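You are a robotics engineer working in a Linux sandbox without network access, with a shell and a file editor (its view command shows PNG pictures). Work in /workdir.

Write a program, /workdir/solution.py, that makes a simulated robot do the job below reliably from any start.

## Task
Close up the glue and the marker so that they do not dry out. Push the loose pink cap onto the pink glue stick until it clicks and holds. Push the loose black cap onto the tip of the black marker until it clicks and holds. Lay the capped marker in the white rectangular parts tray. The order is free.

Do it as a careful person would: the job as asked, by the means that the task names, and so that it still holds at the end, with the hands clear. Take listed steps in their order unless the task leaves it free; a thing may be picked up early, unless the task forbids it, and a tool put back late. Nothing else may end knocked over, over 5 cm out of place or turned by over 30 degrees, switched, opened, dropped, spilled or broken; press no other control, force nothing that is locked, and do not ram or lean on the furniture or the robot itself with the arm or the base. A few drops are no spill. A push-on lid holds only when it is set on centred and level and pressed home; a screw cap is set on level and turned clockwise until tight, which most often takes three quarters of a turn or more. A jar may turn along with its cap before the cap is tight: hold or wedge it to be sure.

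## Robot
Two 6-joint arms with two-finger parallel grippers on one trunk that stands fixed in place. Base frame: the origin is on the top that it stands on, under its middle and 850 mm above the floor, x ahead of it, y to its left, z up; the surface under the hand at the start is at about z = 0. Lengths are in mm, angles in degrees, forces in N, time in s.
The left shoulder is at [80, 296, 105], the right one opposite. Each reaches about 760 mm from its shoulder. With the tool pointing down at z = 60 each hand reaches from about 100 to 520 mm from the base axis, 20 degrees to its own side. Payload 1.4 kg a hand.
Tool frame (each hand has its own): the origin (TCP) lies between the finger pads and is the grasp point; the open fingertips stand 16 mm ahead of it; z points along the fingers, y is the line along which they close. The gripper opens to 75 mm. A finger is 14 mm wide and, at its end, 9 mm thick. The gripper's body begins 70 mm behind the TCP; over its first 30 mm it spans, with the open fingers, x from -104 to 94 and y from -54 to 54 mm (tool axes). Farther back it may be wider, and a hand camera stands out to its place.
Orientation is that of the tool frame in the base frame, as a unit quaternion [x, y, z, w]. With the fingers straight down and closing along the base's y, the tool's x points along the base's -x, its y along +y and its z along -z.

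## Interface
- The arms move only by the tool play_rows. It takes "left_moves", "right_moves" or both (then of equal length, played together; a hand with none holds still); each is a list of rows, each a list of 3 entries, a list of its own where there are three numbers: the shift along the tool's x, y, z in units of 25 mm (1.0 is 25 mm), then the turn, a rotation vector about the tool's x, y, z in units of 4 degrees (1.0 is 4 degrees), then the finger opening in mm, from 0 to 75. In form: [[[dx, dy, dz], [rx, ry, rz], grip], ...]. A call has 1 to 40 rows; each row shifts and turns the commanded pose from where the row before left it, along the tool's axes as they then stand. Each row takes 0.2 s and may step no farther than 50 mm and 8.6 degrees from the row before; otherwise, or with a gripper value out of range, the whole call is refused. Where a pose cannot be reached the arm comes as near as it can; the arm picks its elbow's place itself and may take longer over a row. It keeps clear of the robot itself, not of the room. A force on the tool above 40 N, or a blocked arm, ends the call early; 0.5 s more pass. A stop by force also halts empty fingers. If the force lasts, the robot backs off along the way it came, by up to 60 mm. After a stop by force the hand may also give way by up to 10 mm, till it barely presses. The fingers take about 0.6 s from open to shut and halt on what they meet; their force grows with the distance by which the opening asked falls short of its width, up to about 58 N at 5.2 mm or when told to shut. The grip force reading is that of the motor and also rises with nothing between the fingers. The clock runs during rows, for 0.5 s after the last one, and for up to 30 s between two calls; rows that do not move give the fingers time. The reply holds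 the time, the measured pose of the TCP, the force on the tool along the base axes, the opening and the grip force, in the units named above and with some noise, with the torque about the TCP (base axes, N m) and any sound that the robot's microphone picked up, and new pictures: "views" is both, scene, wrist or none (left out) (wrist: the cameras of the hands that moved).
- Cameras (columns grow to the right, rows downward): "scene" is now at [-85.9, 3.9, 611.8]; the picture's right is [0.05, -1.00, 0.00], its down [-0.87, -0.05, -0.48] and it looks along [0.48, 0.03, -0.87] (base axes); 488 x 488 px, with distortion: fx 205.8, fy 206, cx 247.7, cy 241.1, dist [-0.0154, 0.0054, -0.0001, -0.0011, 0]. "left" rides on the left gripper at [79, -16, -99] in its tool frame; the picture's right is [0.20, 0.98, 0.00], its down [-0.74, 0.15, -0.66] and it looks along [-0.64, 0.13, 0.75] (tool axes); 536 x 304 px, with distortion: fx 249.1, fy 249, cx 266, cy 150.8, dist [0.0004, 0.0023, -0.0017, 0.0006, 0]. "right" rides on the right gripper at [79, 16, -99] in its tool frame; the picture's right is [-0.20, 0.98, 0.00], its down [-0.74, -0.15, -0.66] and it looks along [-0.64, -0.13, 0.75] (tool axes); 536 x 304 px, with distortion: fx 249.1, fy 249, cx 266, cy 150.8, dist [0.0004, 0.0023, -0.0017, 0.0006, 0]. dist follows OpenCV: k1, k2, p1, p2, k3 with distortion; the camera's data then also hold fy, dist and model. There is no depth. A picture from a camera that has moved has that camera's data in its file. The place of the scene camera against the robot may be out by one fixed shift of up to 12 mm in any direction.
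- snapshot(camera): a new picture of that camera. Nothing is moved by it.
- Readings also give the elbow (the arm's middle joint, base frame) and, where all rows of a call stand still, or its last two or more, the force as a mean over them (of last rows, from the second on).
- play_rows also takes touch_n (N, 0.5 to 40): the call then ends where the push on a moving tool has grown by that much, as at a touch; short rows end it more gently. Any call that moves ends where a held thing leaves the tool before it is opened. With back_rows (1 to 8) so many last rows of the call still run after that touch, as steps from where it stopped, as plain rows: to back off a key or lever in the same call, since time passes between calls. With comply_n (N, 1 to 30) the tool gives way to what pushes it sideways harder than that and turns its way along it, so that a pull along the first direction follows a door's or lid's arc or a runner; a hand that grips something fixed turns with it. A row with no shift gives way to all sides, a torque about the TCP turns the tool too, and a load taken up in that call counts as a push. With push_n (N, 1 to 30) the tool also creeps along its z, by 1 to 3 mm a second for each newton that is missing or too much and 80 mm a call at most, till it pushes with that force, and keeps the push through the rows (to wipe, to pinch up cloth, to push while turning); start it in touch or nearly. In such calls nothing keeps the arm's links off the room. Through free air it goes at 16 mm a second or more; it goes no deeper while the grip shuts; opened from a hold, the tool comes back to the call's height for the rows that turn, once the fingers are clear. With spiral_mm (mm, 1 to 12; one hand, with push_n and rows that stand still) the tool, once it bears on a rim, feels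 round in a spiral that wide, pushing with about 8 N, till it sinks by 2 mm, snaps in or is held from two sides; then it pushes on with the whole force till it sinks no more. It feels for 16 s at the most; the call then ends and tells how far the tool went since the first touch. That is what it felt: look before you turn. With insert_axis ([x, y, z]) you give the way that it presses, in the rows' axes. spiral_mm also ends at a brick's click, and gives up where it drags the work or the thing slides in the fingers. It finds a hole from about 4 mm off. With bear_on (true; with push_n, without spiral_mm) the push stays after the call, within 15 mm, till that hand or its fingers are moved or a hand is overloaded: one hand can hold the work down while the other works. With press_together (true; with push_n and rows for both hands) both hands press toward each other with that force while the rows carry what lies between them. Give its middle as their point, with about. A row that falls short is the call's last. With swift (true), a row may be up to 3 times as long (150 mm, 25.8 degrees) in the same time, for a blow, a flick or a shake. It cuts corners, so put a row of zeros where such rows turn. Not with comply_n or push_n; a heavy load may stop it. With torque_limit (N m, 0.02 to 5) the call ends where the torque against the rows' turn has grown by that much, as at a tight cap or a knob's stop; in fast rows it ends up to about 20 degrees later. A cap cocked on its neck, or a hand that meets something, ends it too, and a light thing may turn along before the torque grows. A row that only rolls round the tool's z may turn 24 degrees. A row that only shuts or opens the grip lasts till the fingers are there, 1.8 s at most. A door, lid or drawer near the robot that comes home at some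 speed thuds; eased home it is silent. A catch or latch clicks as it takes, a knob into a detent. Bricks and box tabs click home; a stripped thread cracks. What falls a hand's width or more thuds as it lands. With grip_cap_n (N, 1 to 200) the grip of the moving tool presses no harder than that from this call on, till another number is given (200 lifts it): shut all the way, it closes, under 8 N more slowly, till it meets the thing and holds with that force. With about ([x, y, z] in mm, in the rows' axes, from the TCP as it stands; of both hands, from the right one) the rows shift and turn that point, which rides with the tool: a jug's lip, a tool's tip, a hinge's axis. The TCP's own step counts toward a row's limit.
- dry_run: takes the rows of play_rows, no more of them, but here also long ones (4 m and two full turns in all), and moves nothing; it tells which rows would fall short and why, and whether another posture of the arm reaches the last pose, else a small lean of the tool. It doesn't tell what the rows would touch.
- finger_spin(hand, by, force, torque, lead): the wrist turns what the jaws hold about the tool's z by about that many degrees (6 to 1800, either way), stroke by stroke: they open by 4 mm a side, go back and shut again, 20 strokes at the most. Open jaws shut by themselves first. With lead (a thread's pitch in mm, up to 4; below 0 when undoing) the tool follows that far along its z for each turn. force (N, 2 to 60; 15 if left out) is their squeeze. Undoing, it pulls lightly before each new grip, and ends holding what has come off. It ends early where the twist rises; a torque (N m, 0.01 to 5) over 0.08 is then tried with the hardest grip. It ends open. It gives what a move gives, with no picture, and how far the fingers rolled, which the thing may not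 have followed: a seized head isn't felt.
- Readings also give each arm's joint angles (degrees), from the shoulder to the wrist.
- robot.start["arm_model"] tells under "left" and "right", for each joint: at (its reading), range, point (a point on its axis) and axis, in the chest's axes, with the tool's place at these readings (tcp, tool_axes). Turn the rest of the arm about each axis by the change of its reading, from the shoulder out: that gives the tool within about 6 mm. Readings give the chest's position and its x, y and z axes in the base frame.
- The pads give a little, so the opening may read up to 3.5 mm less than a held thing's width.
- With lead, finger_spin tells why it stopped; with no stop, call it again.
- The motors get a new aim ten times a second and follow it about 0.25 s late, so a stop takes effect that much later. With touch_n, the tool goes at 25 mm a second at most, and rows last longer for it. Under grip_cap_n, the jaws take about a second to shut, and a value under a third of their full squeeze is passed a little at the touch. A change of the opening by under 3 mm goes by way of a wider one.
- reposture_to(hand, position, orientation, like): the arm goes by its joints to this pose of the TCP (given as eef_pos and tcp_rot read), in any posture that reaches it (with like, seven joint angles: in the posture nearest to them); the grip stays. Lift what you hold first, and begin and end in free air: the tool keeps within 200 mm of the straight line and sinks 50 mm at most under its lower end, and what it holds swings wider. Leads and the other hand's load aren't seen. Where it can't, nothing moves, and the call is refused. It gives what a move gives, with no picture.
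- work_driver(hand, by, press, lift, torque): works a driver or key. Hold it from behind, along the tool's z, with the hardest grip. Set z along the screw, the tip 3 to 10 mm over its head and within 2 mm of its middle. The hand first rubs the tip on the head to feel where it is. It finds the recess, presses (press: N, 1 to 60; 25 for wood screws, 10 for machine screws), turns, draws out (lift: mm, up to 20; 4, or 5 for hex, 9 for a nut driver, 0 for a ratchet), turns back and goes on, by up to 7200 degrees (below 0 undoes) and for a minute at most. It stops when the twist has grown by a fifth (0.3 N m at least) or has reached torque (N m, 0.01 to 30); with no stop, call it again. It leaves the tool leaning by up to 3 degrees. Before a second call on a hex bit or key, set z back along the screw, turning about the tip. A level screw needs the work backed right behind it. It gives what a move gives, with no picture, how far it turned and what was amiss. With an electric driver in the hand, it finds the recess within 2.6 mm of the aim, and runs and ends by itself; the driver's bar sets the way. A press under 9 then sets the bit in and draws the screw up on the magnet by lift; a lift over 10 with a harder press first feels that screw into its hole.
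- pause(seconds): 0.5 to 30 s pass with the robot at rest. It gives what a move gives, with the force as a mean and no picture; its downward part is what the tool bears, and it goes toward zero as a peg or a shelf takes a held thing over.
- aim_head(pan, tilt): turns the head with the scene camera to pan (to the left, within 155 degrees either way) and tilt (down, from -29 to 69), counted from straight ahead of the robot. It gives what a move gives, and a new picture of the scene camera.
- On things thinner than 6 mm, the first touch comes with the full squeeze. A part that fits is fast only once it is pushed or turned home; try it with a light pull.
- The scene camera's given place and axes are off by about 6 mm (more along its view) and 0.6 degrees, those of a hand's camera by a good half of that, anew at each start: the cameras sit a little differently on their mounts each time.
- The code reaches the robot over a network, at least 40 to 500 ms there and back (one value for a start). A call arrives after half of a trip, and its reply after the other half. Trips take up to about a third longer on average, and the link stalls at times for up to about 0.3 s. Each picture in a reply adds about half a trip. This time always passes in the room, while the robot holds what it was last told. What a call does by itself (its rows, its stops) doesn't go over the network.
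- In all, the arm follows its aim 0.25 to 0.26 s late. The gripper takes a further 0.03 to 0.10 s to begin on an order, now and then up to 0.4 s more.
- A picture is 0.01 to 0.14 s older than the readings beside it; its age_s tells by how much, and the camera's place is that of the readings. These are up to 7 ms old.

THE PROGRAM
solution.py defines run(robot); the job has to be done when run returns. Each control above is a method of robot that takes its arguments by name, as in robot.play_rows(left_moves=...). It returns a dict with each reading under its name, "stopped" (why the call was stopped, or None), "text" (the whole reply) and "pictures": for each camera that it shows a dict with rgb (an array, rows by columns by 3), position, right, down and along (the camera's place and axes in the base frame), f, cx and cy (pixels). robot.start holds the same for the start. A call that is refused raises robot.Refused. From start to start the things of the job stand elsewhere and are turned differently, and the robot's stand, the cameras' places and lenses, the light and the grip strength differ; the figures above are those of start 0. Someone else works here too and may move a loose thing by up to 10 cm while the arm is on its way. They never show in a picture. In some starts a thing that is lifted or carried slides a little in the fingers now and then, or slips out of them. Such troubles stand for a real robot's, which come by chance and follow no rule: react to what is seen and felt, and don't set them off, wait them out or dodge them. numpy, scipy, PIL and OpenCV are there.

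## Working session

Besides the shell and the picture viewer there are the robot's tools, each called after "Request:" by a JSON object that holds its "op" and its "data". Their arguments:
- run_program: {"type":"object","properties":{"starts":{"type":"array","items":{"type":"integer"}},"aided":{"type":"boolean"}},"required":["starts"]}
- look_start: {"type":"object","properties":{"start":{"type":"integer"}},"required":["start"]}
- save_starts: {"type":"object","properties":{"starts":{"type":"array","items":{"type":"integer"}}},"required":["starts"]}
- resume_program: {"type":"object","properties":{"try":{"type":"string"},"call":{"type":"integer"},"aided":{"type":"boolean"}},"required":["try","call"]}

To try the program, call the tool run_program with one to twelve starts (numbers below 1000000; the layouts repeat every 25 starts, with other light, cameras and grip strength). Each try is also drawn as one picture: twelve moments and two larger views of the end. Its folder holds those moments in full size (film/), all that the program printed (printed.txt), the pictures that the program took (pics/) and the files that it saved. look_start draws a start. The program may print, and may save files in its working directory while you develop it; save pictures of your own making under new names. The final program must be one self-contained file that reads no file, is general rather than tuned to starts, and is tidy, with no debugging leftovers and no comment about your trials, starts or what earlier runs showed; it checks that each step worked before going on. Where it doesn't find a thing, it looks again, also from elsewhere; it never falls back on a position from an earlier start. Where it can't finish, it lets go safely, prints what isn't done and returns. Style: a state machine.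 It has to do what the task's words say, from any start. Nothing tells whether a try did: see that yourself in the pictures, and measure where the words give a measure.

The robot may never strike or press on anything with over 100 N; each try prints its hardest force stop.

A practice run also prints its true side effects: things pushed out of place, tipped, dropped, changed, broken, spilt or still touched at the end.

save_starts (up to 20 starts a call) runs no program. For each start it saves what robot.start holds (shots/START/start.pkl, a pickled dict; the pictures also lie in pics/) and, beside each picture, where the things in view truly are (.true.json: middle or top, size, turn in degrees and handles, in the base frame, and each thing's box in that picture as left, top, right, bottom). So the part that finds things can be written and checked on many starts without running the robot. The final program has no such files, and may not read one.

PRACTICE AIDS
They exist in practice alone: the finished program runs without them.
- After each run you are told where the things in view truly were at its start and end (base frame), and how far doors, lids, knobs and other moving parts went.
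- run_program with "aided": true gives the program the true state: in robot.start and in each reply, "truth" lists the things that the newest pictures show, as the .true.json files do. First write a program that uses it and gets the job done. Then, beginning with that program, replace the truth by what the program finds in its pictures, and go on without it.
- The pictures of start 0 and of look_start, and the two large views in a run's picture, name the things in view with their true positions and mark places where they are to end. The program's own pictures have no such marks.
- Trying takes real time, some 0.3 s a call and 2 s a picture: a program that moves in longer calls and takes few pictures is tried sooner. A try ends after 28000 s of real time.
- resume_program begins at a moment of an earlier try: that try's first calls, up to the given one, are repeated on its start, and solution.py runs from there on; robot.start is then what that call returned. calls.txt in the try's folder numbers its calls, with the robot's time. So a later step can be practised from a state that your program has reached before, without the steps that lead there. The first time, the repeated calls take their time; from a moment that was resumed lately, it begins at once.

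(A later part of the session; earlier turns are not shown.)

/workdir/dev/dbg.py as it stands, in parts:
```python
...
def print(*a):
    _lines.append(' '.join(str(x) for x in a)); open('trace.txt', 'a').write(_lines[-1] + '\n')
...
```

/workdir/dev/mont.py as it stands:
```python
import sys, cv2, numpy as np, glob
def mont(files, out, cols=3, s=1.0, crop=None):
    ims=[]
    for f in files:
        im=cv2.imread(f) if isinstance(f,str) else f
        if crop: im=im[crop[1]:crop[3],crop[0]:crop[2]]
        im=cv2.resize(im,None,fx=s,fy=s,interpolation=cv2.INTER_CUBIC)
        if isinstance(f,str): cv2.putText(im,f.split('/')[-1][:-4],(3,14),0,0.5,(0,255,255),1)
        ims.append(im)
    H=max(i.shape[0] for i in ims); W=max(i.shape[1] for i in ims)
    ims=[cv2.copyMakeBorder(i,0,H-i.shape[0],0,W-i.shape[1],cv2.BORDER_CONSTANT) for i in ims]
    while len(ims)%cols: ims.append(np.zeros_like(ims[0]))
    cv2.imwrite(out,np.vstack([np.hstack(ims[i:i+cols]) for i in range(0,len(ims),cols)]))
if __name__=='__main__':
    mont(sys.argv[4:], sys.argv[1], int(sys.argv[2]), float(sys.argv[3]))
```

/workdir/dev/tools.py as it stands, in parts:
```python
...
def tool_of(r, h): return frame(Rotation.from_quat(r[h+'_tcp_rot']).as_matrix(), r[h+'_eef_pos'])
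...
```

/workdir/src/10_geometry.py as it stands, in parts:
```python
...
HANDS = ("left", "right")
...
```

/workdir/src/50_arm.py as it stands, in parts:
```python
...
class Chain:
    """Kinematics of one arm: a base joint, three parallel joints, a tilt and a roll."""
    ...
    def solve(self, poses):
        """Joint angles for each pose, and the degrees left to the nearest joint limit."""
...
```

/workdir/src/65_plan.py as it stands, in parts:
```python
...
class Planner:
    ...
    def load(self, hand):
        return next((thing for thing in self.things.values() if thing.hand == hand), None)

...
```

View /tmp/a.png

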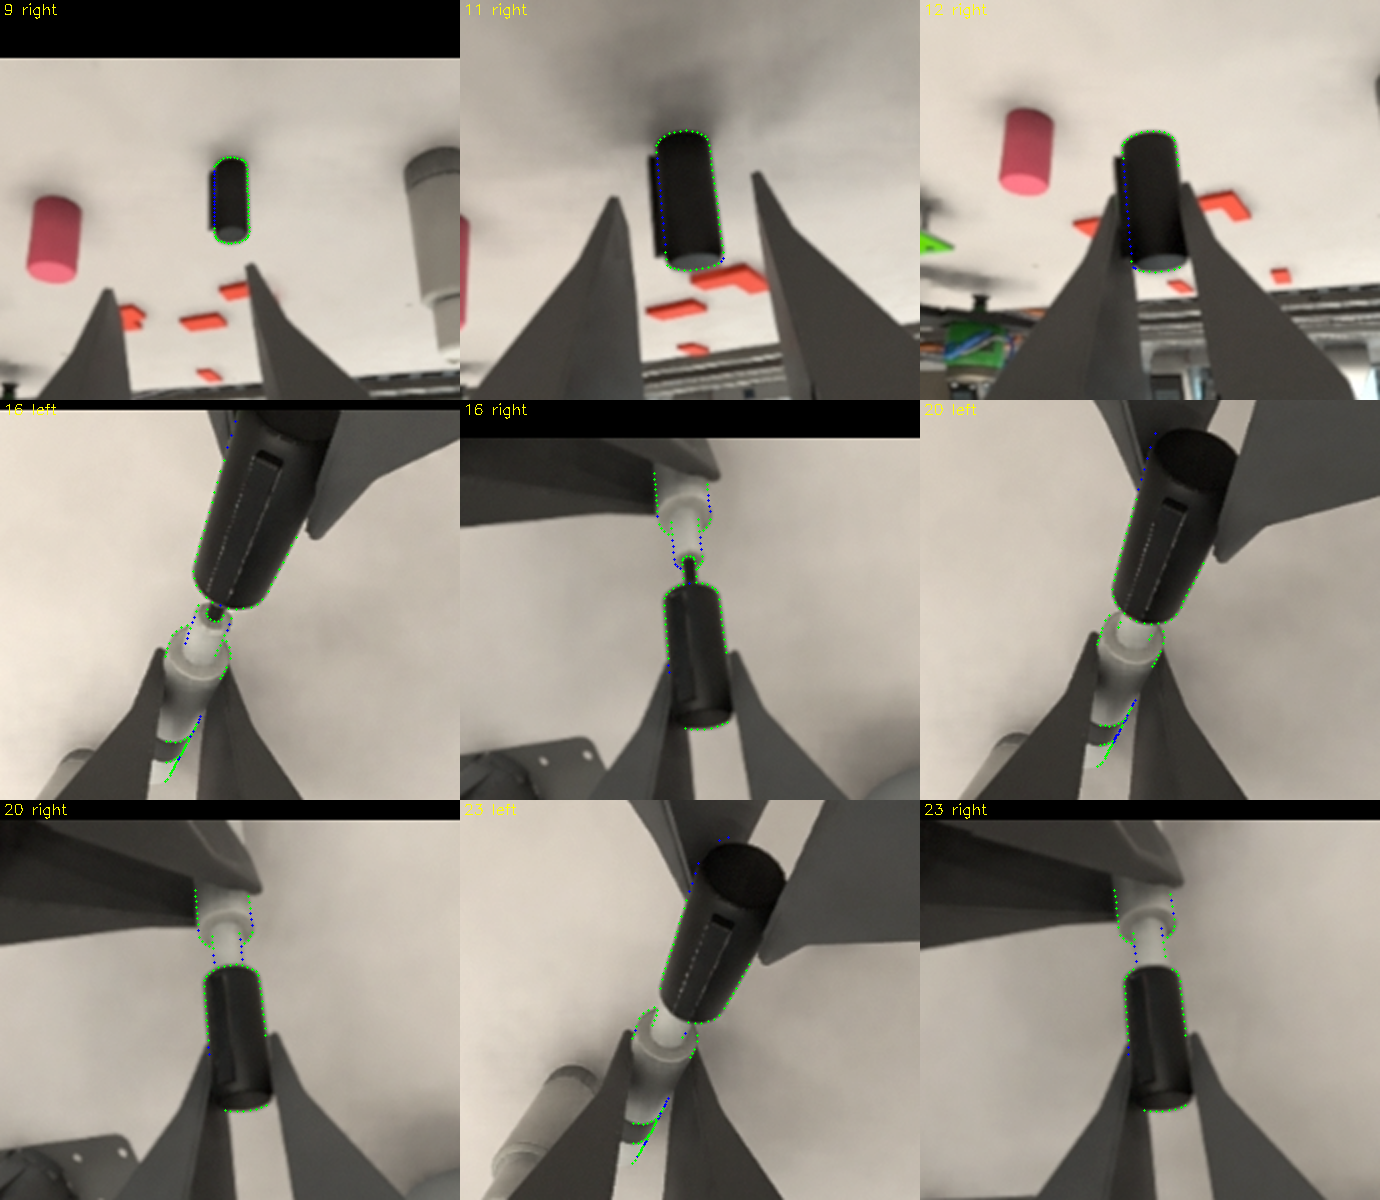

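```bash
cd /workdir/dev && cat > t20.py <<'E'
from tools import *
import matplotlib; matplotlib.use('Agg')
E
python -c "import matplotlib" ; cat > t20.py <<'E'
from tools import *
run=sys.argv[1]; hand=sys.argv[2]
st=pickle.load(open('/workdir/shots/%s/start.pkl'%run.split('start')[1],'rb'))
ch=Chain(st['arm_model'][hand],np.array(st['chest position'],float))
L=pickle.load(open(f'/workdir/runs/{run}/log.pkl','rb'))
prev=None
for i,(r,cmd,hs) in enumerate(L):
    t=tool_of(r,hand)
    qc=ch.solve(cmd[hand])[0][0]; q=ch.solve(t)[0][0]
    if prev is not None and hand in hs:
        print(i,'dq',np.array2string(q-prev[0],precision=2,formatter={'float':lambda v:'%6.2f'%v}),'lag',np.array2string(qc-q,formatter={'float':lambda v:'%6.2f'%v}),(cmd[hand]-t)[:3,3].round(1))
    prev=(q,qc)
E
OMP_NUM_THREADS=1 python t20.py 016_start2 right | sed -n 1,75p
```

```text
1 dq [  0.16   0.03  -0.01  -0.00  -0.23  -0.14] lag [ -0.03  -0.42   0.56  -0.46  -0.06  -0.09] [-0.4 -0.2 -0.9]
2 dq [-33.49 -37.13  18.21  -9.20   3.73  30.97] lag [ -0.33  -0.30   0.32  -0.43  -0.10   0.08] [ 0.5 -0.7 -0.3]
12 dq [ 74.08  69.70 -42.08 -22.83   3.62   6.53] lag [  0.11   0.39  -0.38  -0.16   0.27   0.29] [ 0.7  2.1 -0.6]
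13 dq [ -0.41  17.76 -19.53  -3.41  -3.34   0.92] lag [  0.01   0.09   0.18  -0.12  -0.10   0.24] [-0.6  0.  -1.7]
14 dq [ -0.41  -0.81   3.92  -2.15  -0.65  -0.04] lag [ -0.00  -0.12  -0.03  -0.34  -0.02  -0.00] [0.7 1.4 1.9]
15 dq [ -0.09  -0.52   0.32  -0.59  -0.03  -0.36] lag [ -0.01  -0.13  -0.13  -0.06   0.04   0.03] [0.6 0.7 2.1]
16 dq [  0.30   6.48  -7.06   1.24  -1.33  -2.24] lag [  0.01   0.23  -0.16   0.33  -0.35  -0.40] [-1.2 -0.4 -1.8]
17 dq [ -0.14   0.10   0.81   0.14  -0.61  -0.61] lag [  0.02   0.14  -0.04  -0.02  -0.22  -0.36] [-0.5  0.3 -1.1]
18 dq [ -0.02   0.11  -0.36   0.23   0.07  -0.31] lag [  0.01  -0.17   0.60  -0.65  -0.18  -0.04] [-0.4  0.5 -0.9]
19 dq [  0.10  -1.94   4.46  -3.22  -1.19  -2.33] lag [ -0.10  -0.44   0.37  -0.64  -0.47  -0.14] [0.4 1.4 3.1]
20 dq [ -0.19  -0.31  -0.08  -0.20  -0.59  -0.12] lag [ -0.04  -0.50   0.37  -0.50  -0.19  -0.14] [0.4 0.8 3.4]
21 dq [ -0.04  -0.10   0.17  -0.18  -0.20   0.03] lag [ -0.01  -0.40   0.20  -0.32   0.02  -0.17] [0.6 0.6 3.1]
22 dq [  0.81 -19.98  16.59   8.06   7.68   5.38] lag [  0.20  -0.40   0.38  -0.09   0.47  -0.04] [-0.8 -1.   1.1]
23 dq [-74.09 -70.59  42.85  22.30  -3.58  -6.66] lag [ -0.30  -0.29   0.29   0.15  -0.02  -0.28] [-1.7 -0.7 -1.2]
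25 dq [ 91.49  19.47   4.98  -3.49  14.30 -49.83] lag [  0.00   0.00   0.00   0.00   0.00   0.00] [0. 0. 0.]
27 dq [-93.37 -19.84  -4.81   4.20 -16.27  47.93] lag [  1.45   0.07   0.08  -0.55   1.61   1.45] [2.1 0.1 0.3]
28 dq [ 87.23  47.91 -16.28   1.19  31.58  88.93] lag [  0.00   0.13   0.14  -0.12   0.55   0.06] [ 1.5 -0.5 -0.8]
29 dq [-10.85  -1.08  12.59 -24.14  -1.87 -12.68] lag [ -0.05   0.18   0.31  -0.48  -0.30  -0.29] [-0.5  0.3 -2.3]
30 dq [ -0.34  -0.81   1.73  -0.73  -1.01  -0.44] lag [ -0.10  -0.05   0.31  -0.57  -0.24  -0.43] [ 0.1  0.4 -1. ]
31 dq [ -0.11  -0.44   0.19  -0.20  -0.03  -0.20] lag [ -0.06  -0.01   0.15  -0.34  -0.15  -0.39] [ 0.1  0.3 -0.6]
32 dq [ -1.98   3.61   1.68  -6.69   0.62  -1.89] lag [ -0.16   0.24   0.17  -0.65   0.19  -0.58] [ 1.8 -0.  -1.5]
33 dq [ -0.37  -0.06   0.73  -0.79   0.04  -0.41] lag [ -0.01   0.11   0.27  -0.59   0.47  -0.50] [ 1.5 -0.5 -1.1]
34 dq [  0.00  -0.14   0.23  -0.09   0.00   0.00] lag [  0.14   0.02   0.20  -0.40   0.75  -0.42] [ 1.4 -0.6 -0.3]
35 dq [  0.25   0.04  -0.15   0.11   0.42  -0.03] lag [ -0.12  -0.02   0.35  -0.51   0.34  -0.39] [ 1.4 -1.1 -1. ]
36 dq [ 13.56  -1.63 -16.38  32.09   1.92  15.63] lag [ -0.16   0.64  -0.47   0.32   0.46   0.09] [ 2.3  0.2 -0.6]
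37 dq [-86.06 -47.40  15.72  -0.88 -30.08 -87.46] lag [  0.11   0.08   0.03  -0.42   0.03   0.01] [ 1.7 -0.1  0.4]
39 dq [103.69  45.79 -18.82  -9.90  17.56 -73.02] lag [ -0.02   0.50   0.04  -0.20   0.56  -0.38] [ 1.6  1.1 -1.9]
40 dq [ -1.40   1.58  -0.38  -3.52  -3.78  -2.63] lag [ -0.21   0.19   0.15  -0.41  -0.49  -0.61] [ 0.1  1.5 -1.9]
41 dq [ -0.38  -0.37   0.59  -0.81  -1.36  -0.43] lag [ -0.04   0.15   0.05  -0.10  -0.18  -0.40] [-0.2  0.6 -1.2]
42 dq [  0.03  -0.00  -0.07   0.05  -0.12  -0.07] lag [  0.09   0.08   0.07   0.12   0.25  -0.14] [ 0.1 -0.6 -0.7]
43 dq [ -0.04   0.71   1.34  -1.66   1.34  -0.00] lag [ -0.11   0.11   0.24  -0.34   0.26  -0.40] [ 1.4  0.4 -1.2]
44 dq [ -0.24   0.04   0.30  -0.53  -0.06  -0.24] lag [ -0.07   0.02   0.19  -0.27   0.33  -0.43] [ 1.4  0.3 -0.3]
45 dq [  0.02  -0.12  -0.06   0.07   0.02   0.01] lag [ -0.06   0.04   0.22  -0.28   0.37  -0.48] [ 1.5  0.2 -0.5]
46 dq [  0.02  -0.03   0.08  -0.14   0.13  -0.01] lag [  0.11   0.38  -0.29   0.33   0.85  -0.11] [ 1.5 -0.   0.1]
47 dq [ -1.02   0.68   0.84  -1.40   0.50  -0.61] lag [ -0.02   0.28   0.18  -0.24   0.38  -0.51] [ 1.2  0.4 -1.7]
48 dq [ -0.09  -0.04   0.41  -0.32  -0.13  -0.54] lag [ -0.06   0.15   0.32  -0.48   0.03  -0.37] [ 0.5  0.7 -2. ]
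49 dq [ -0.05  -0.02   0.25  -0.26  -0.24  -0.01] lag [ -0.05   0.03   0.23  -0.45  -0.07  -0.21] [ 0.2  0.9 -0.9]
50 dq [ -0.06   0.02  -0.45   0.08  -0.05   0.16] lag [ -0.24  -0.20   0.46  -0.34  -0.41  -0.72] [ 0.6 -0.4 -1.3]
51 dq [ -0.29  -0.18   0.11  -0.03  -0.49  -0.46] lag [ -0.16  -0.22   0.57  -0.21  -0.25  -0.77] [ 0.4 -1.2 -1.7]
52 dq [  0.01  -0.39   0.62  -0.03   0.01  -0.45] lag [ -0.07   0.13   0.07  -0.05  -0.10  -0.37] [ 0.2  0.1 -1.1]
53 dq [ -0.08   0.39  -1.09   0.56  -0.19   0.19] lag [ -0.01   0.16   0.10   0.20  -0.12  -0.41] [-0.2 -0.7 -1.8]
54 dq [  0.18  -0.02   0.18   0.08   0.07  -0.29] lag [ -0.13   0.23  -0.06   0.36  -0.23  -0.18] [ 0.2 -0.9 -1.7]
55 dq [  0.06   0.19  -0.23   0.40  -0.14   0.00] lag [  0.12   0.18   0.36  -0.20   0.49   0.15] [ 0.5 -0.8 -2.2]
56 dq [ -1.11   0.36   1.51  -2.11   0.31  -0.48] lag [ -0.15   0.43   0.47  -0.71   0.05  -0.82] [ 1.2  1.1 -4. ]
57 dq [ -0.25   0.14   0.28  -0.44  -0.09  -0.93] lag [ -0.16   0.48   0.38  -0.77  -0.29  -0.83] [ 0.4  1.9 -4.2]
58 dq [ -0.05   0.17   0.02  -0.22  -0.15  -0.15] lag [ -0.13   0.33   0.32  -0.63  -0.49  -0.70] [-0.4  1.7 -3.4]
59 dq [ -0.50  -0.14   2.21  -2.81   1.10  -1.36] lag [ -0.33   0.56   0.28  -0.95  -0.18  -0.74] [ 1.8  2.5 -3.7]
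60 dq [ -0.23  -0.02   0.40  -0.54   0.03  -0.26] lag [ -0.31   0.74  -0.08  -0.72   0.09  -0.54] [ 2.4  2.9 -2.8]
61 dq [ -0.03   0.17  -0.26   0.20  -0.01  -0.02] lag [ -0.25   0.72  -0.15  -0.70   0.39  -0.32] [ 2.9  2.9 -2. ]
62 dq [ -0.59   0.55   1.20  -2.01   1.29  -0.73] lag [ -0.34   0.60   0.31  -1.29   0.99  -0.73] [ 5.   2.5 -2.1]
63 dq [ -0.13  -0.04   0.26  -0.28   0.14  -0.40] lag [ -0.30   0.46   0.60  -1.61   1.46  -0.74] [ 5.9  2.  -1.7]
64 dq [  0.17  -0.01   0.31  -0.37   0.66   0.16] lag [ -0.42   0.32   0.58  -1.56   1.27  -0.91] [ 6.2  1.9 -1. ]
65 dq [  0.41   0.02   3.16  -4.23   3.74  -0.90] lag [ -0.48   0.68   0.45  -1.71   1.99  -0.95] [ 8.1  1.8 -0.8]
66 dq [  0.12   0.42   0.00  -0.07   0.96  -0.00] lag [ -0.58   0.50   0.40  -1.68   1.80  -0.87] [8.3 1.8 0.2]
67 dq [ -0.09  -0.03  -0.03   0.03  -0.14  -0.06] lag [ -0.59   0.34   0.39  -1.67   1.74  -0.73] [8.2 1.8 1.1]
68 dq [  6.13  -2.52 -14.80  20.00  -6.73   9.20] lag [  0.11  -0.09   0.44  -0.14  -0.08   0.25] [-0.9 -1.2 -1.9]
69 dq [-104.65 -47.28  22.08  10.31 -14.99  73.94] lag [  0.62   0.15  -0.04  -0.48   0.93   0.47] [ 2.  -1.   0.7]
72 dq [ 96.30  28.19  16.77 -26.64  39.26 -88.88] lag [  0.08   0.02   0.37  -0.55   0.40  -0.51] [ 0.4  0.3 -0.4]
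73 dq [  3.35   6.14   2.14  -7.77   9.61   1.58] lag [ -0.12   0.34  -0.02  -0.33   0.45  -0.27] [1.1 0.5 0.2]
74 dq [ -0.07   0.76  -0.49  -0.02   0.23   0.38] lag [ -0.23  -0.10   0.18  -0.08   0.26  -0.32] [ 1.3 -1.2  0.4]
75 dq [ -0.36  -0.87   0.41  -0.03  -0.05  -0.44] lag [  0.02   0.33  -0.02   0.16   0.12   0.07] [ 0.1 -0.4 -1. ]
76 dq [  0.62   0.30   0.41  -0.01  -0.11   0.68] lag [  0.02   0.55   0.18  -0.25   0.50   0.31] [ 0.6 -0.7 -1.6]
77 dq [ -0.03   0.49   0.12  -0.16   0.29   0.51] lag [  0.04   0.29   0.25  -0.52   0.58   0.03] [ 0.6 -0.1 -0.4]
78 dq [ -0.05  -0.34   0.15  -0.41  -0.02  -0.19] lag [  0.11   0.35   0.19  -0.39   0.69  -0.07] [ 0.5 -0.  -0.2]
79 dq [ -2.13   0.52   1.38  -4.50   0.39  -3.33] lag [ -0.13   0.03   0.43  -0.75  -0.17  -0.63] [ 0.3  0.1 -1.8]
80 dq [ -0.20  -0.47   0.43  -0.48  -1.00  -0.66] lag [ -0.18   0.09   0.30  -0.52  -0.05  -0.50] [ 0.7 -0.2 -1.4]
81 dq [ -0.16  -0.21   0.26  -0.38   0.04  -0.31] lag [ -0.09   0.36  -0.08   0.06   0.04  -0.07] [ 0.4 -0.1 -1. ]
82 dq [ -0.11   0.59  -1.08   1.33  -0.19   0.54] lag [  0.08   0.49  -0.08   0.20   0.49   0.50] [ 0.3 -0.8 -0.6]
83 dq [  0.25   0.61  -0.39   0.53   0.43   1.27] lag [ -0.01   0.01   0.31  -0.18   0.51  -0.21] [ 0.7 -1.3 -0. ]
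84 dq [  0.06  -0.35   0.22  -0.15   0.15  -0.08] lag [ -0.16  -0.11   0.48  -0.43   0.39  -0.85] [ 1.1 -1.3 -0.3]
85 dq [ -2.33   0.17   1.46  -4.02  -0.06  -3.87] lag [ -0.10   0.01   0.28  -0.56  -0.25  -0.42] [ 0.1  0.4 -1.3]
86 dq [  0.14   0.21  -0.21  -0.07  -0.32   0.42] lag [ -0.17  -0.18   0.33  -0.53  -0.56  -0.37] [-0.   0.1 -1.6]
87 dq [  0.18   0.31   1.08  -2.09   0.89  -0.27] lag [  0.02   0.26   0.21  -0.46   0.54  -0.24] [ 0.6 -0.3 -0.2]
88 dq [  0.04   0.46  -0.26   0.15   0.79   0.18] lag [  0.15   0.21   0.36  -0.55   0.85  -0.33] [ 0.4 -0.6  0.2]
89 dq [ -2.49   0.57   1.55  -5.39   0.45  -3.92] lag [ -0.12   0.23   0.36  -0.68  -0.31  -0.70] [ 0.1  0.3 -2.6]Traceback (most recent call last):
  File "<string>", line 1, in <module>
    import matplotlib
ModuleNotFoundError: No module named 'matplotlib'
```

```bash
cd /workdir && for s in 20 5 0; do echo == $s; grep -E "mouth|press|^[A-Z]" runs/016_start$s/trace.txt | cut -c1-200 | tr '\n' '|' | sed 's/  mouth//g'; echo; done; for r in 011 012 015; do echo == $r;  grep -E "mouth|press" runs/${r}_start20/trace.txt runs/${r}_start20/printed.txt -h 2>/dev/null| cut -c1-100 | tr '\n' '|' | sed 's/  mouth//g' | cut -c1-900; echo; done
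```

```text
== 20
PREPARE|SURVEY|CHOOSE|PICK|CHOOSE|PICK|CHOOSE|MEET| [  8.6  -0.6 150.5] 0.8|SLIDE_ON| [  3.2  -4.9 135.4] 3.3| [  0.1  -0.7 131. ] 0.1| [ -0.4  -0.1 120.6] 0.0| [ -0.9   1.5 110. ] 0.8| [  0.1   0.6 110.6] 0.6| [-0.1 -0.1 98.1] 1.0|PRESS|  press 5 False [array([ 1.7, -2.9, -0.4]), array([ 1.8, -1.5, -0.8])] [[-3.4, 3.1, 1.8], [-1.1, 1.9, -3.3]]|  press 9 False [array([ 2.8, -5. ,  0.3]), array([ 1.7, -3.5,  0.5])] [[-6.5, 3.0, 3.6], [8.5, -2.1, -2.4]]|  press 13 True [array([ 3.2, -5.8, -0.1]), array([ 0.4, -3.9,  0.8])] [[-6.6, 1.9, 5.1], [4.5, 0.7, -5.4]]| [-0.3 -0.  92.9] 0.6|HAND_OVER|CHOOSE|LAY|CHOOSE|PICK|CHOOSE|MEET| [ -6.6  15.5 124.3] 1.7|SLIDE_ON| [ 1.  -0.6 97.7] 1.1| [ 0.  -1.7 92.8] 0.4| [-0.7 -0.2 92. ] 0.4| [ 0.3  0.2 82.5] 1.1| [ 0.3  0.  66.2] 1.0| [-0.1 -0.1 70.1] 1.3|PRESS|  press 5 False [array([-1.2, -1.9, -0.5])] [[1.9, 0.7, 5.1]]|  press 9 True [array([-0.3, -2.4, -2.3])] [[0.1, 1.0, 6.8]]| [ 0.3 -0.2 64.7] 0.3|HAND_OVER|CHOOSE|RECOVER|SURVEY|CHOOSE|
== 5
PREPARE|SURVEY|CHOOSE|PICK|CHOOSE|PICK|CHOOSE|MEET| [  3.9  -3.2 164.8] 3.8|SLIDE_ON| [ -2.8   3.3 126.2] 2.7| [  0.   -0.3 131.5] 0.8| [  0.6   0.1 120.9] 0.7| [ -1.4   1.4 109.1] 2.5| [  0.9  -0.6 109.9] 0.6| [  0.1   0.3 109.7] 0.7| [-0.5  0.  96.4] 2.9|PRESS|  press 5 False [array([ 0.9, -1.6, -1.4]), array([ 1.2, -1.1, -0.6])] [[-3.8, -0.7, 5.9], [0.3, 1.8, -3.2]]|  press 9 False [array([ 2.5, -3. , -2.2]), array([ 2.2, -2.6, -0.3])] [[-4.6, 3.1, 5.5], [8.9, -1.1, -4.4]]|  press 13 True [array([ 4.2, -4.1, -2. ]), array([ 2.6, -4.2,  1.7])] [[-7.7, -0.3, 7.8], [3.7, 1.9, -7.5]]| [-0.4 -0.  93.3] 1.1|HAND_OVER|CHOOSE|LAY|CHOOSE|PICK|CHOOSE|MEET| [ 10.7   9.2 125.4] 1.1|SLIDE_ON| [-0.2 -2.1 98. ] 1.4| [ 0.7  0.8 94.2] 1.4| [-0.7  0.1 92.7] 0.6| [ 0.4 -0.2 82. ] 0.6| [ 0.6 -0.2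 67.7] 2.8|PRESS|  press 5 True [array([2. , 3.3, 2.1])] [[-1.7, -2.1, 11.1]]| [-0.  -0.  66.5] 0.5|HAND_OVER|CHOOSE|RECOVER|SURVEY|CHOOSE|
== 0
PREPARE|SURVEY|CHOOSE|PICK|CHOOSE|PICK|CHOOSE|MEET| [-16.2   8.5 144.3] 3.2|SLIDE_ON| [  5.7  -5.9 140.7] 1.3| [  0.7  -0.8 130.9] 0.5| [  0.1   0.  121.2] 0.6| [ -1.1  -0.6 108.9] 0.9| [ -0.6   0.5 110.2] 0.4| [  1.5   0.8 108.8] 1.3| [  1.6   1.4 108.7] 3.5| [  1.4   1.6 108.7] 3.6|SLIDE_ON: a move ended early (out of reach)|RECOVER|RECOVER: a move ended early (stopped in row 24 (right hand): the held thing left the tool; the commanded pose is now the measured one)|RECOVER|RECOVER: a move ended early (stopped in row 12 (left hand): the held thing left the tool; the commanded pose is now the measured one)|RECOVER|RECOVER: the marker is not in the left hand|
== 011

== 012
mouth [  0.09   9.15 135.74] tilt [2.22 7.65] inhand [ 2.5  -0.31  5.08] [-3.43 -0.3  10.3 ] F [ 0.3|mouth [ -2.85  -1.06 132.06] tilt [0.23 0.51] inhand [ 2.45 -0.26  5.1 ] [-3.46 -0.29 10.38] F [1.2 |mouth [  1.48   0.37 127.19] tilt [-0.51 -0.58] inhand [ 2.53 -0.21  5.04] [-3.46 -0.29 10.39] F [-0|mouth [  0.43  -0.08 121.29] tilt [-0.48 -0.13] inhand [ 2.56 -0.14  4.91] [-3.28 -0.33 10.14] F [0.|mouth [ -0.49  -0.05 119.59] tilt [ 0.02 -0.29] inhand [ 2.53 -0.1   4.94] [-3.22 -0.34 10.05] F [-0|mouth [ -0.52  -0.7  114.5 ] tilt [-0.09  0.26] inhand [ 2.59 -0.09  4.92] [-3.18 -0.34  9.79] F [-0|mouth [ -0.57   0.04 111.54] tilt [ 0.13 -0.1 ] inhand [ 2.71 -0.04  4.79] [-3.09 -0.3   9.82] F [-1|mouth [ -0.05  -0.9  108.66] tilt [ 0.03 -0.2 ] inhand [ 2.35 -0.08  5.08] [-3.2  -0.26  9.98] F [0.|mouth [ -0.14  -0.44 106.87] tilt [ 0.11 -0.01] inhand [ 2.29 -0.1   5.18] [-3.24 -0.25 10.0

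== 015
 [ 10.3  -5.9 151.2] 1.5| [ -6.4   1.5 129. ] 2.2| [  1.5  -0.2 132.5] 2.7| [ -0.6   1.1 122.9] 2.3| [ -2.3  -0.1 119. ] 2.2| [  0.5   0.7 122.6] 0.0| [ -9.    3.4 107.2] 6.1| [ -8.1   2.8 108. ] 2.4| [  2.7  -0.3 116.7] 6.4| [  2.4  -0.6 114.2] 1.6| [ 10.8  -3.6 151.7] 1.9| [ -0.2   0.9 130.2] 0.3| [ -0.5   0.  120.3] 1.2| [ -0.2   0.3 109.2] 0.2| [ 0.1 -0.  97.4] 0.4|  press 5 False [array([ 2.2, -3.4,  1.8]), array([-0.7,  0.1,  0.2])] [[-3.6, 1.0, 3.9], [2.9, 0.1,| [-0.2  0.3 94.5] 1.0|  press 9 False [array([ 3.6, -4.5,  1.5]), array([-0.6, -0.7,  0.8])] [[-5.6, -0.3, 6.3], [8.3, -1.| [-0.3  0.4 93.2] 1.2|  press 13 True [array([ 5.3, -5.9,  1.2]), array([-0.7, -1.9,  1.4])] [[-7.9, 1.3, 8.3], [8.0, 1.5,| [-0.3  0.2 91.9] 0.9| [-0.2  0.2 91.8] 1.1| [-11.6   7.7 122.2] 1.6| [ 9.8 -6.5 97.1] 1.9| [  3.8  -3.3 100.5] 2.2| [ -1.6   1.1 102. ] 2.1| [-3.9  2.5 95.1] 3.2| [ 2.7 -2.7 89.9] 
```

```bash
cd /workdir && grep -h '!' runs/016_start0/trace.txt runs/016_start2/trace.txt | cut -c1-420; mkdir -p bak && cp -r src bak/src_016; cat dev/sim.py | head -60; cat dev/t12.py
```

```text
  ! 157.3 stopped in row 24 (right hand): the held thing left the tool; the commanded pose is now the measured one ['heard: thud']
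  ! 160.4 stopped in row 12 (left hand): the held thing left the tool; the commanded pose is now the measured one ['heard: thud']
  ! 100.3 stopped in row 37 (right hand): the held thing left the tool; the commanded pose is now the measured one ['heard: thud']
from tools import *
class FakeRobot:
    def __init__(s,start): s.start=start
NAMES={GLUE:'glue stick',GLUE_CAP:'glue cap',MARKER:'marker',MARKER_CAP:'marker cap',TRAY:'puzzle tray'}
def setpose(rig,h,T,op=None):
    rig.reply=dict(rig.reply); rig.reply[h+'_eef_pos']=T[:3,3]; rig.reply[h+'_tcp_rot']=Rotation.from_matrix(T[:3,:3]).as_quat(); rig.command[h]=T
    if op is not None: rig.reply[h+'_opening']=op
def world(k):
    s=pickle.load(open(f'/workdir/shots/{k}/start.pkl','rb')); rig=Rig(FakeRobot(s))
    for h in HANDS: rig.mounts[h]=mkview(s,h).mount
    T={x['name']:x for x in json.load(open(f'/workdir/shots/{k}/pics/000_scene.true.json'))['things']}
    m=np.array(T['marker']['centre']); things={MARKER:lying(MARKER,m,90.)}
    things[MARKER_CAP]=Thing(MARKER_CAP,offset((m+(30,62,0))*(1,1,0))); things[GLUE_CAP]=Thing(GLUE_CAP,offset((m+(-20,-269,0))*(1,1,0)))
    things[GLUE]=Thing(GLUE,offset(np.array(T['glue stick']['centre'])*(1,1,0)))
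    P=Planner(rig,things); v=View(s['pictures']['scene'])
    arms=[P.arm(h,rig.tool(h)) for h in HANDS]
    hid=np.any([v.covered(a,LINK+15)|v.covered(b,14) for a,b in arms],axis=0)
    S=Sight(v,hid,[c.base for c in rig.chains.values()]); things[TRAY]=S.find(TRAY)[0][1]; P.clutter.update(S,things.values())
    return rig,things,P,S,T
from sim import *
def desc(rig,h,T):
    z=T[:3,2]; y=T[:3,1]
    return f"({T[0,3]:.0f},{T[1,3]:.0f},{T[2,3]:.0f}) j{rig.chains[h].solve(T)[0][0].round().astype(int)}"
def hold(things,sh,h,T):
    t=Thing(sh,inverse(T)@things[sh].pose); things[sh]=Thing(sh,axis_frame(t.axis,t.point(0),-Z),h)
V=len(sys.argv)>3
for k in range(int(sys.argv[1]),int(sys.argv[2])):
    rig,things,P,S,T=world(k); t0=time.time()
    park={h:frame(attitude(10*SIDE[h],35),(220,330*SIDE[h],190)) for h in HANDS}
    for h in HANDS: setpose(rig,h,park[h])
    o=f'{k:2d}'
    def go(h,G):
        global o
        t1=time.time(); r=P.route(h,G); o+=' ' + ('X' if r is None else ('~' if time.time()-t1>.25 else '-')); setpose(rig,h,G)
    def take(sh,h):
        global o
        p=P.grasp(things[sh],h); o+=f' | {p.margin:.2f}'
        if V: o+=desc(rig,h,p.pose)
        go(h,p.pose@LOOK); hold(things,sh,h,p.pose); setpose(rig,h,p.pose@LOOK,2*sh.radius); go(h,park[h])
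    take(MARKER,'left'); take(MARKER_CAP,'right')
    p=P.meeting(MARKER_CLOSURE); o+=f' | J {p.margin:.2f}'
    if V: o+=''.join(desc(rig,h,p.pose[h]) for h in HANDS)
    go('left',p.pose['left']); go('right',p.pose['right'])
    things[CLOSED_MARKER]=Thing(CLOSED_MARKER,things.pop(MARKER).pose,'left'); del things[MARKER_CAP]
    setpose(rig,'right',p.pose['right'],37); go('right',park['right'])
    p=P.laying('left'); o+=f' | L {p.margin:.2f}'
    if V: o+=desc(rig,'left',p.pose)
    go('left',p.pose@LOOK); t=things[CLOSED_MARKER]; things[CLOSED_MARKER]=Thing(t.shape,p.pose@t.pose); setpose(rig,'left',p.pose@LOOK,75); go('left',park['left'])
    take(GLUE_CAP,'right')
    p=P.meeting(GLUE_CLOSURE); o+=f' | G {p.margin:.2f}'
    if V: o+=''.join(desc(rig,h,p.pose[h]) for h in HANDS)
    go('right',p.pose['right']); go('left',p.pose['left'])
    print(o,round(time.time()-t0),flush=True)
```

View /workdir/runs/016_start0/film.png

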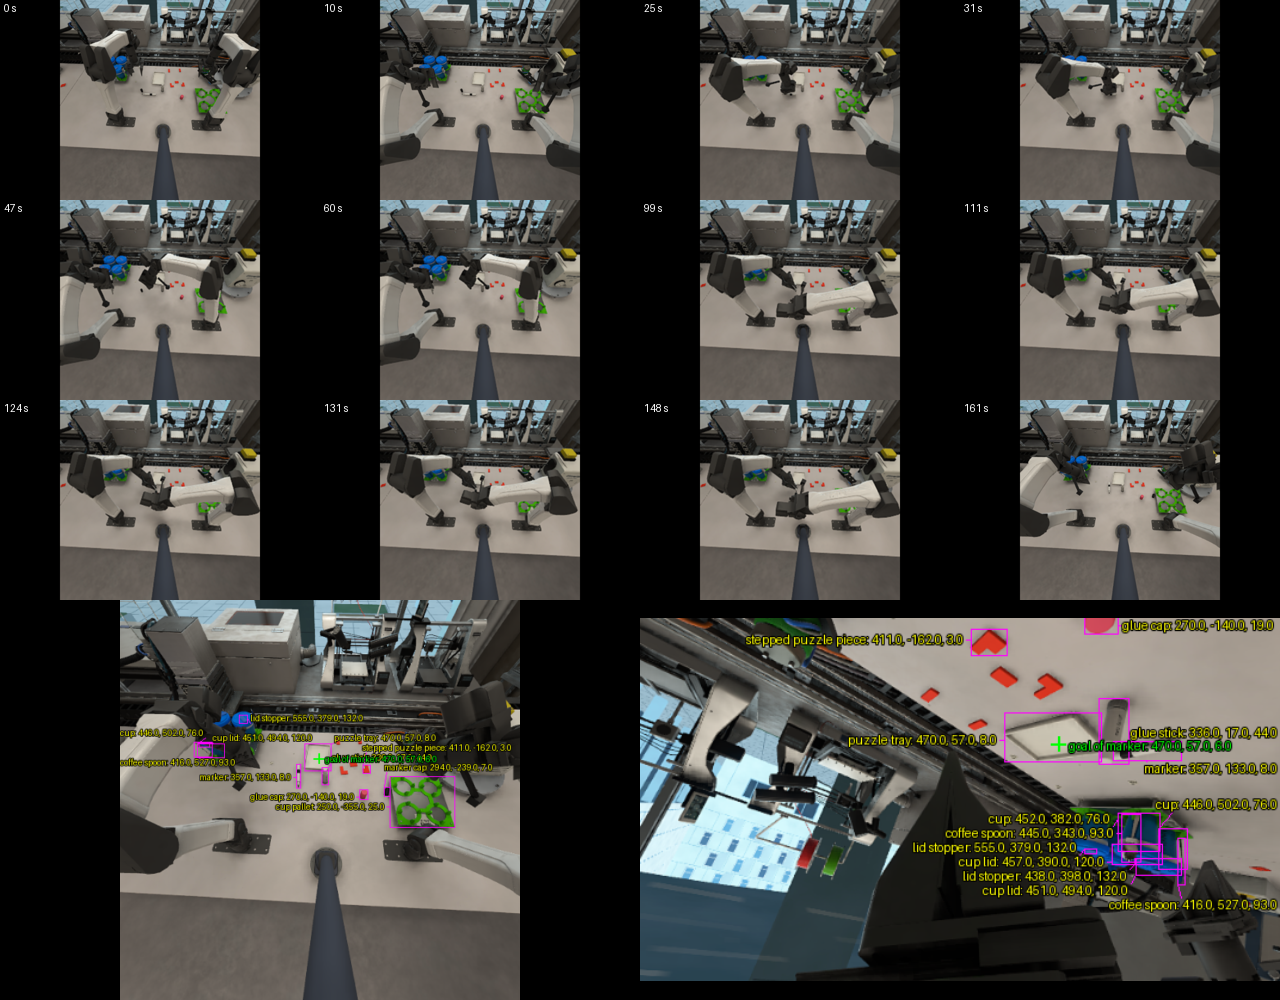

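```bash
cd /workdir/dev && cat > /tmp/t.py <<'E'
from tools import *
L=pickle.load(open('/workdir/runs/016_start0/log.pkl','rb'))
for i,(r,c,hs) in enumerate(L):
    if 'out of reach' in r['text']:
        print(i,len(L)); print(r['text'][:1500]); print(r.keys())
        for r2,c2,h2 in L[i-1:i+3]: print(h2,[(c2[h]-tool_of(r2,h))[:3,3].round(1) for h in HANDS], r2['right_joint angles'], r2['left_opening'], r2['right_opening'])
E
cp /tmp/t.py t21.py; python t21.py
```

```text
44 48
time_s: 146.2
left_eef_pos: [319.9, 73.3, 94.5]
left_tcp_rot: [-0.134, 0.937, -0.323, -0.015]
left_wrist_force: [10.7, 1.7, -3.9]
left_moment: [0.01, -0.09, 0.07]
left_opening: 14.1
left_grasp_force: 58.2
left_joint angles: [21.4, 6.5, 0.0, 114.9, 39.4, 56.9, 43.4]
left_elbow: [106.9, 281.2, 369.4]
right_eef_pos: [271.7, 62.0, 106.6]
right_tcp_rot: [0.923, 0.047, 0.364, -0.116]
right_wrist_force: [-10.2, -1.4, 6.5]
right_moment: [-0.05, 0.06, -0.05]
right_opening: 14.3
right_grasp_force: 58.4
right_joint angles: [77.8, 9.6, 0.0, 119.0, 23.0, 126.5, -117.5]
right_elbow: [73.5, -237.5, 366.1]
right hand out of reach, approached as far as the arm can: row 1 (row 1: joint 6 at its end (1 is at the shoulder); short by 5.0 mm and 1.0 degrees)
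right joints allow a turn about the tool's z of: [240.0, 0.0]
chest position: [0.2, 0.1, 105.0]
chest axes: [[1.0, 0.0, 0.0], [0.0, 1.0, 0.0], [0.0, 0.0, 1.0]]
head pan, tilt: [3.1, 61.0]
dict_keys(['stopped', 'text', 'time_s', 'left_eef_pos', 'left_tcp_rot', 'left_wrist_force', 'left_moment', 'left_opening', 'left_grasp_force', 'left_joint angles', 'left_elbow', 'right_eef_pos', 'right_tcp_rot', 'right_wrist_force', 'right_moment', 'right_opening', 'right_grasp_force', 'right_joint angles', 'right_elbow', 'right hand out of reach, approached as far as the arm can', "right joints allow a turn about the tool's z of", 'chest position', 'chest axes', 'head pan, tilt', 'truth'])
['right'] [array([-33.8,  -3.8,  11.7]), array([ 9.9, -0.5,  5.5])] [77.8, 9.6, 0.0, 119.0, 23.0, 126.5, -117.5] 14.1 14.3
['right'] [array([-33.9,  -3.8,  11.6]), array([0., 0., 0.])] [77.8, 9.6, 0.0, 119.0, 23.0, 126.5, -117.5] 14.1 14.3
['right'] [array([-0. ,  1.4, -0.7]), array([-4.8, -2.4, -3. ])] [90.7, 9.4, 0.0, 103.1, 54.6, 130.0, -94.7] 14.1 14.3
['right'] [array([ 0.2,  1.3, -0.5]), array([0., 0., 0.])] [34.7, -38.4, 0.0, 108.3, 73.0, 104.9, -25.2] 14.1 0.0
```

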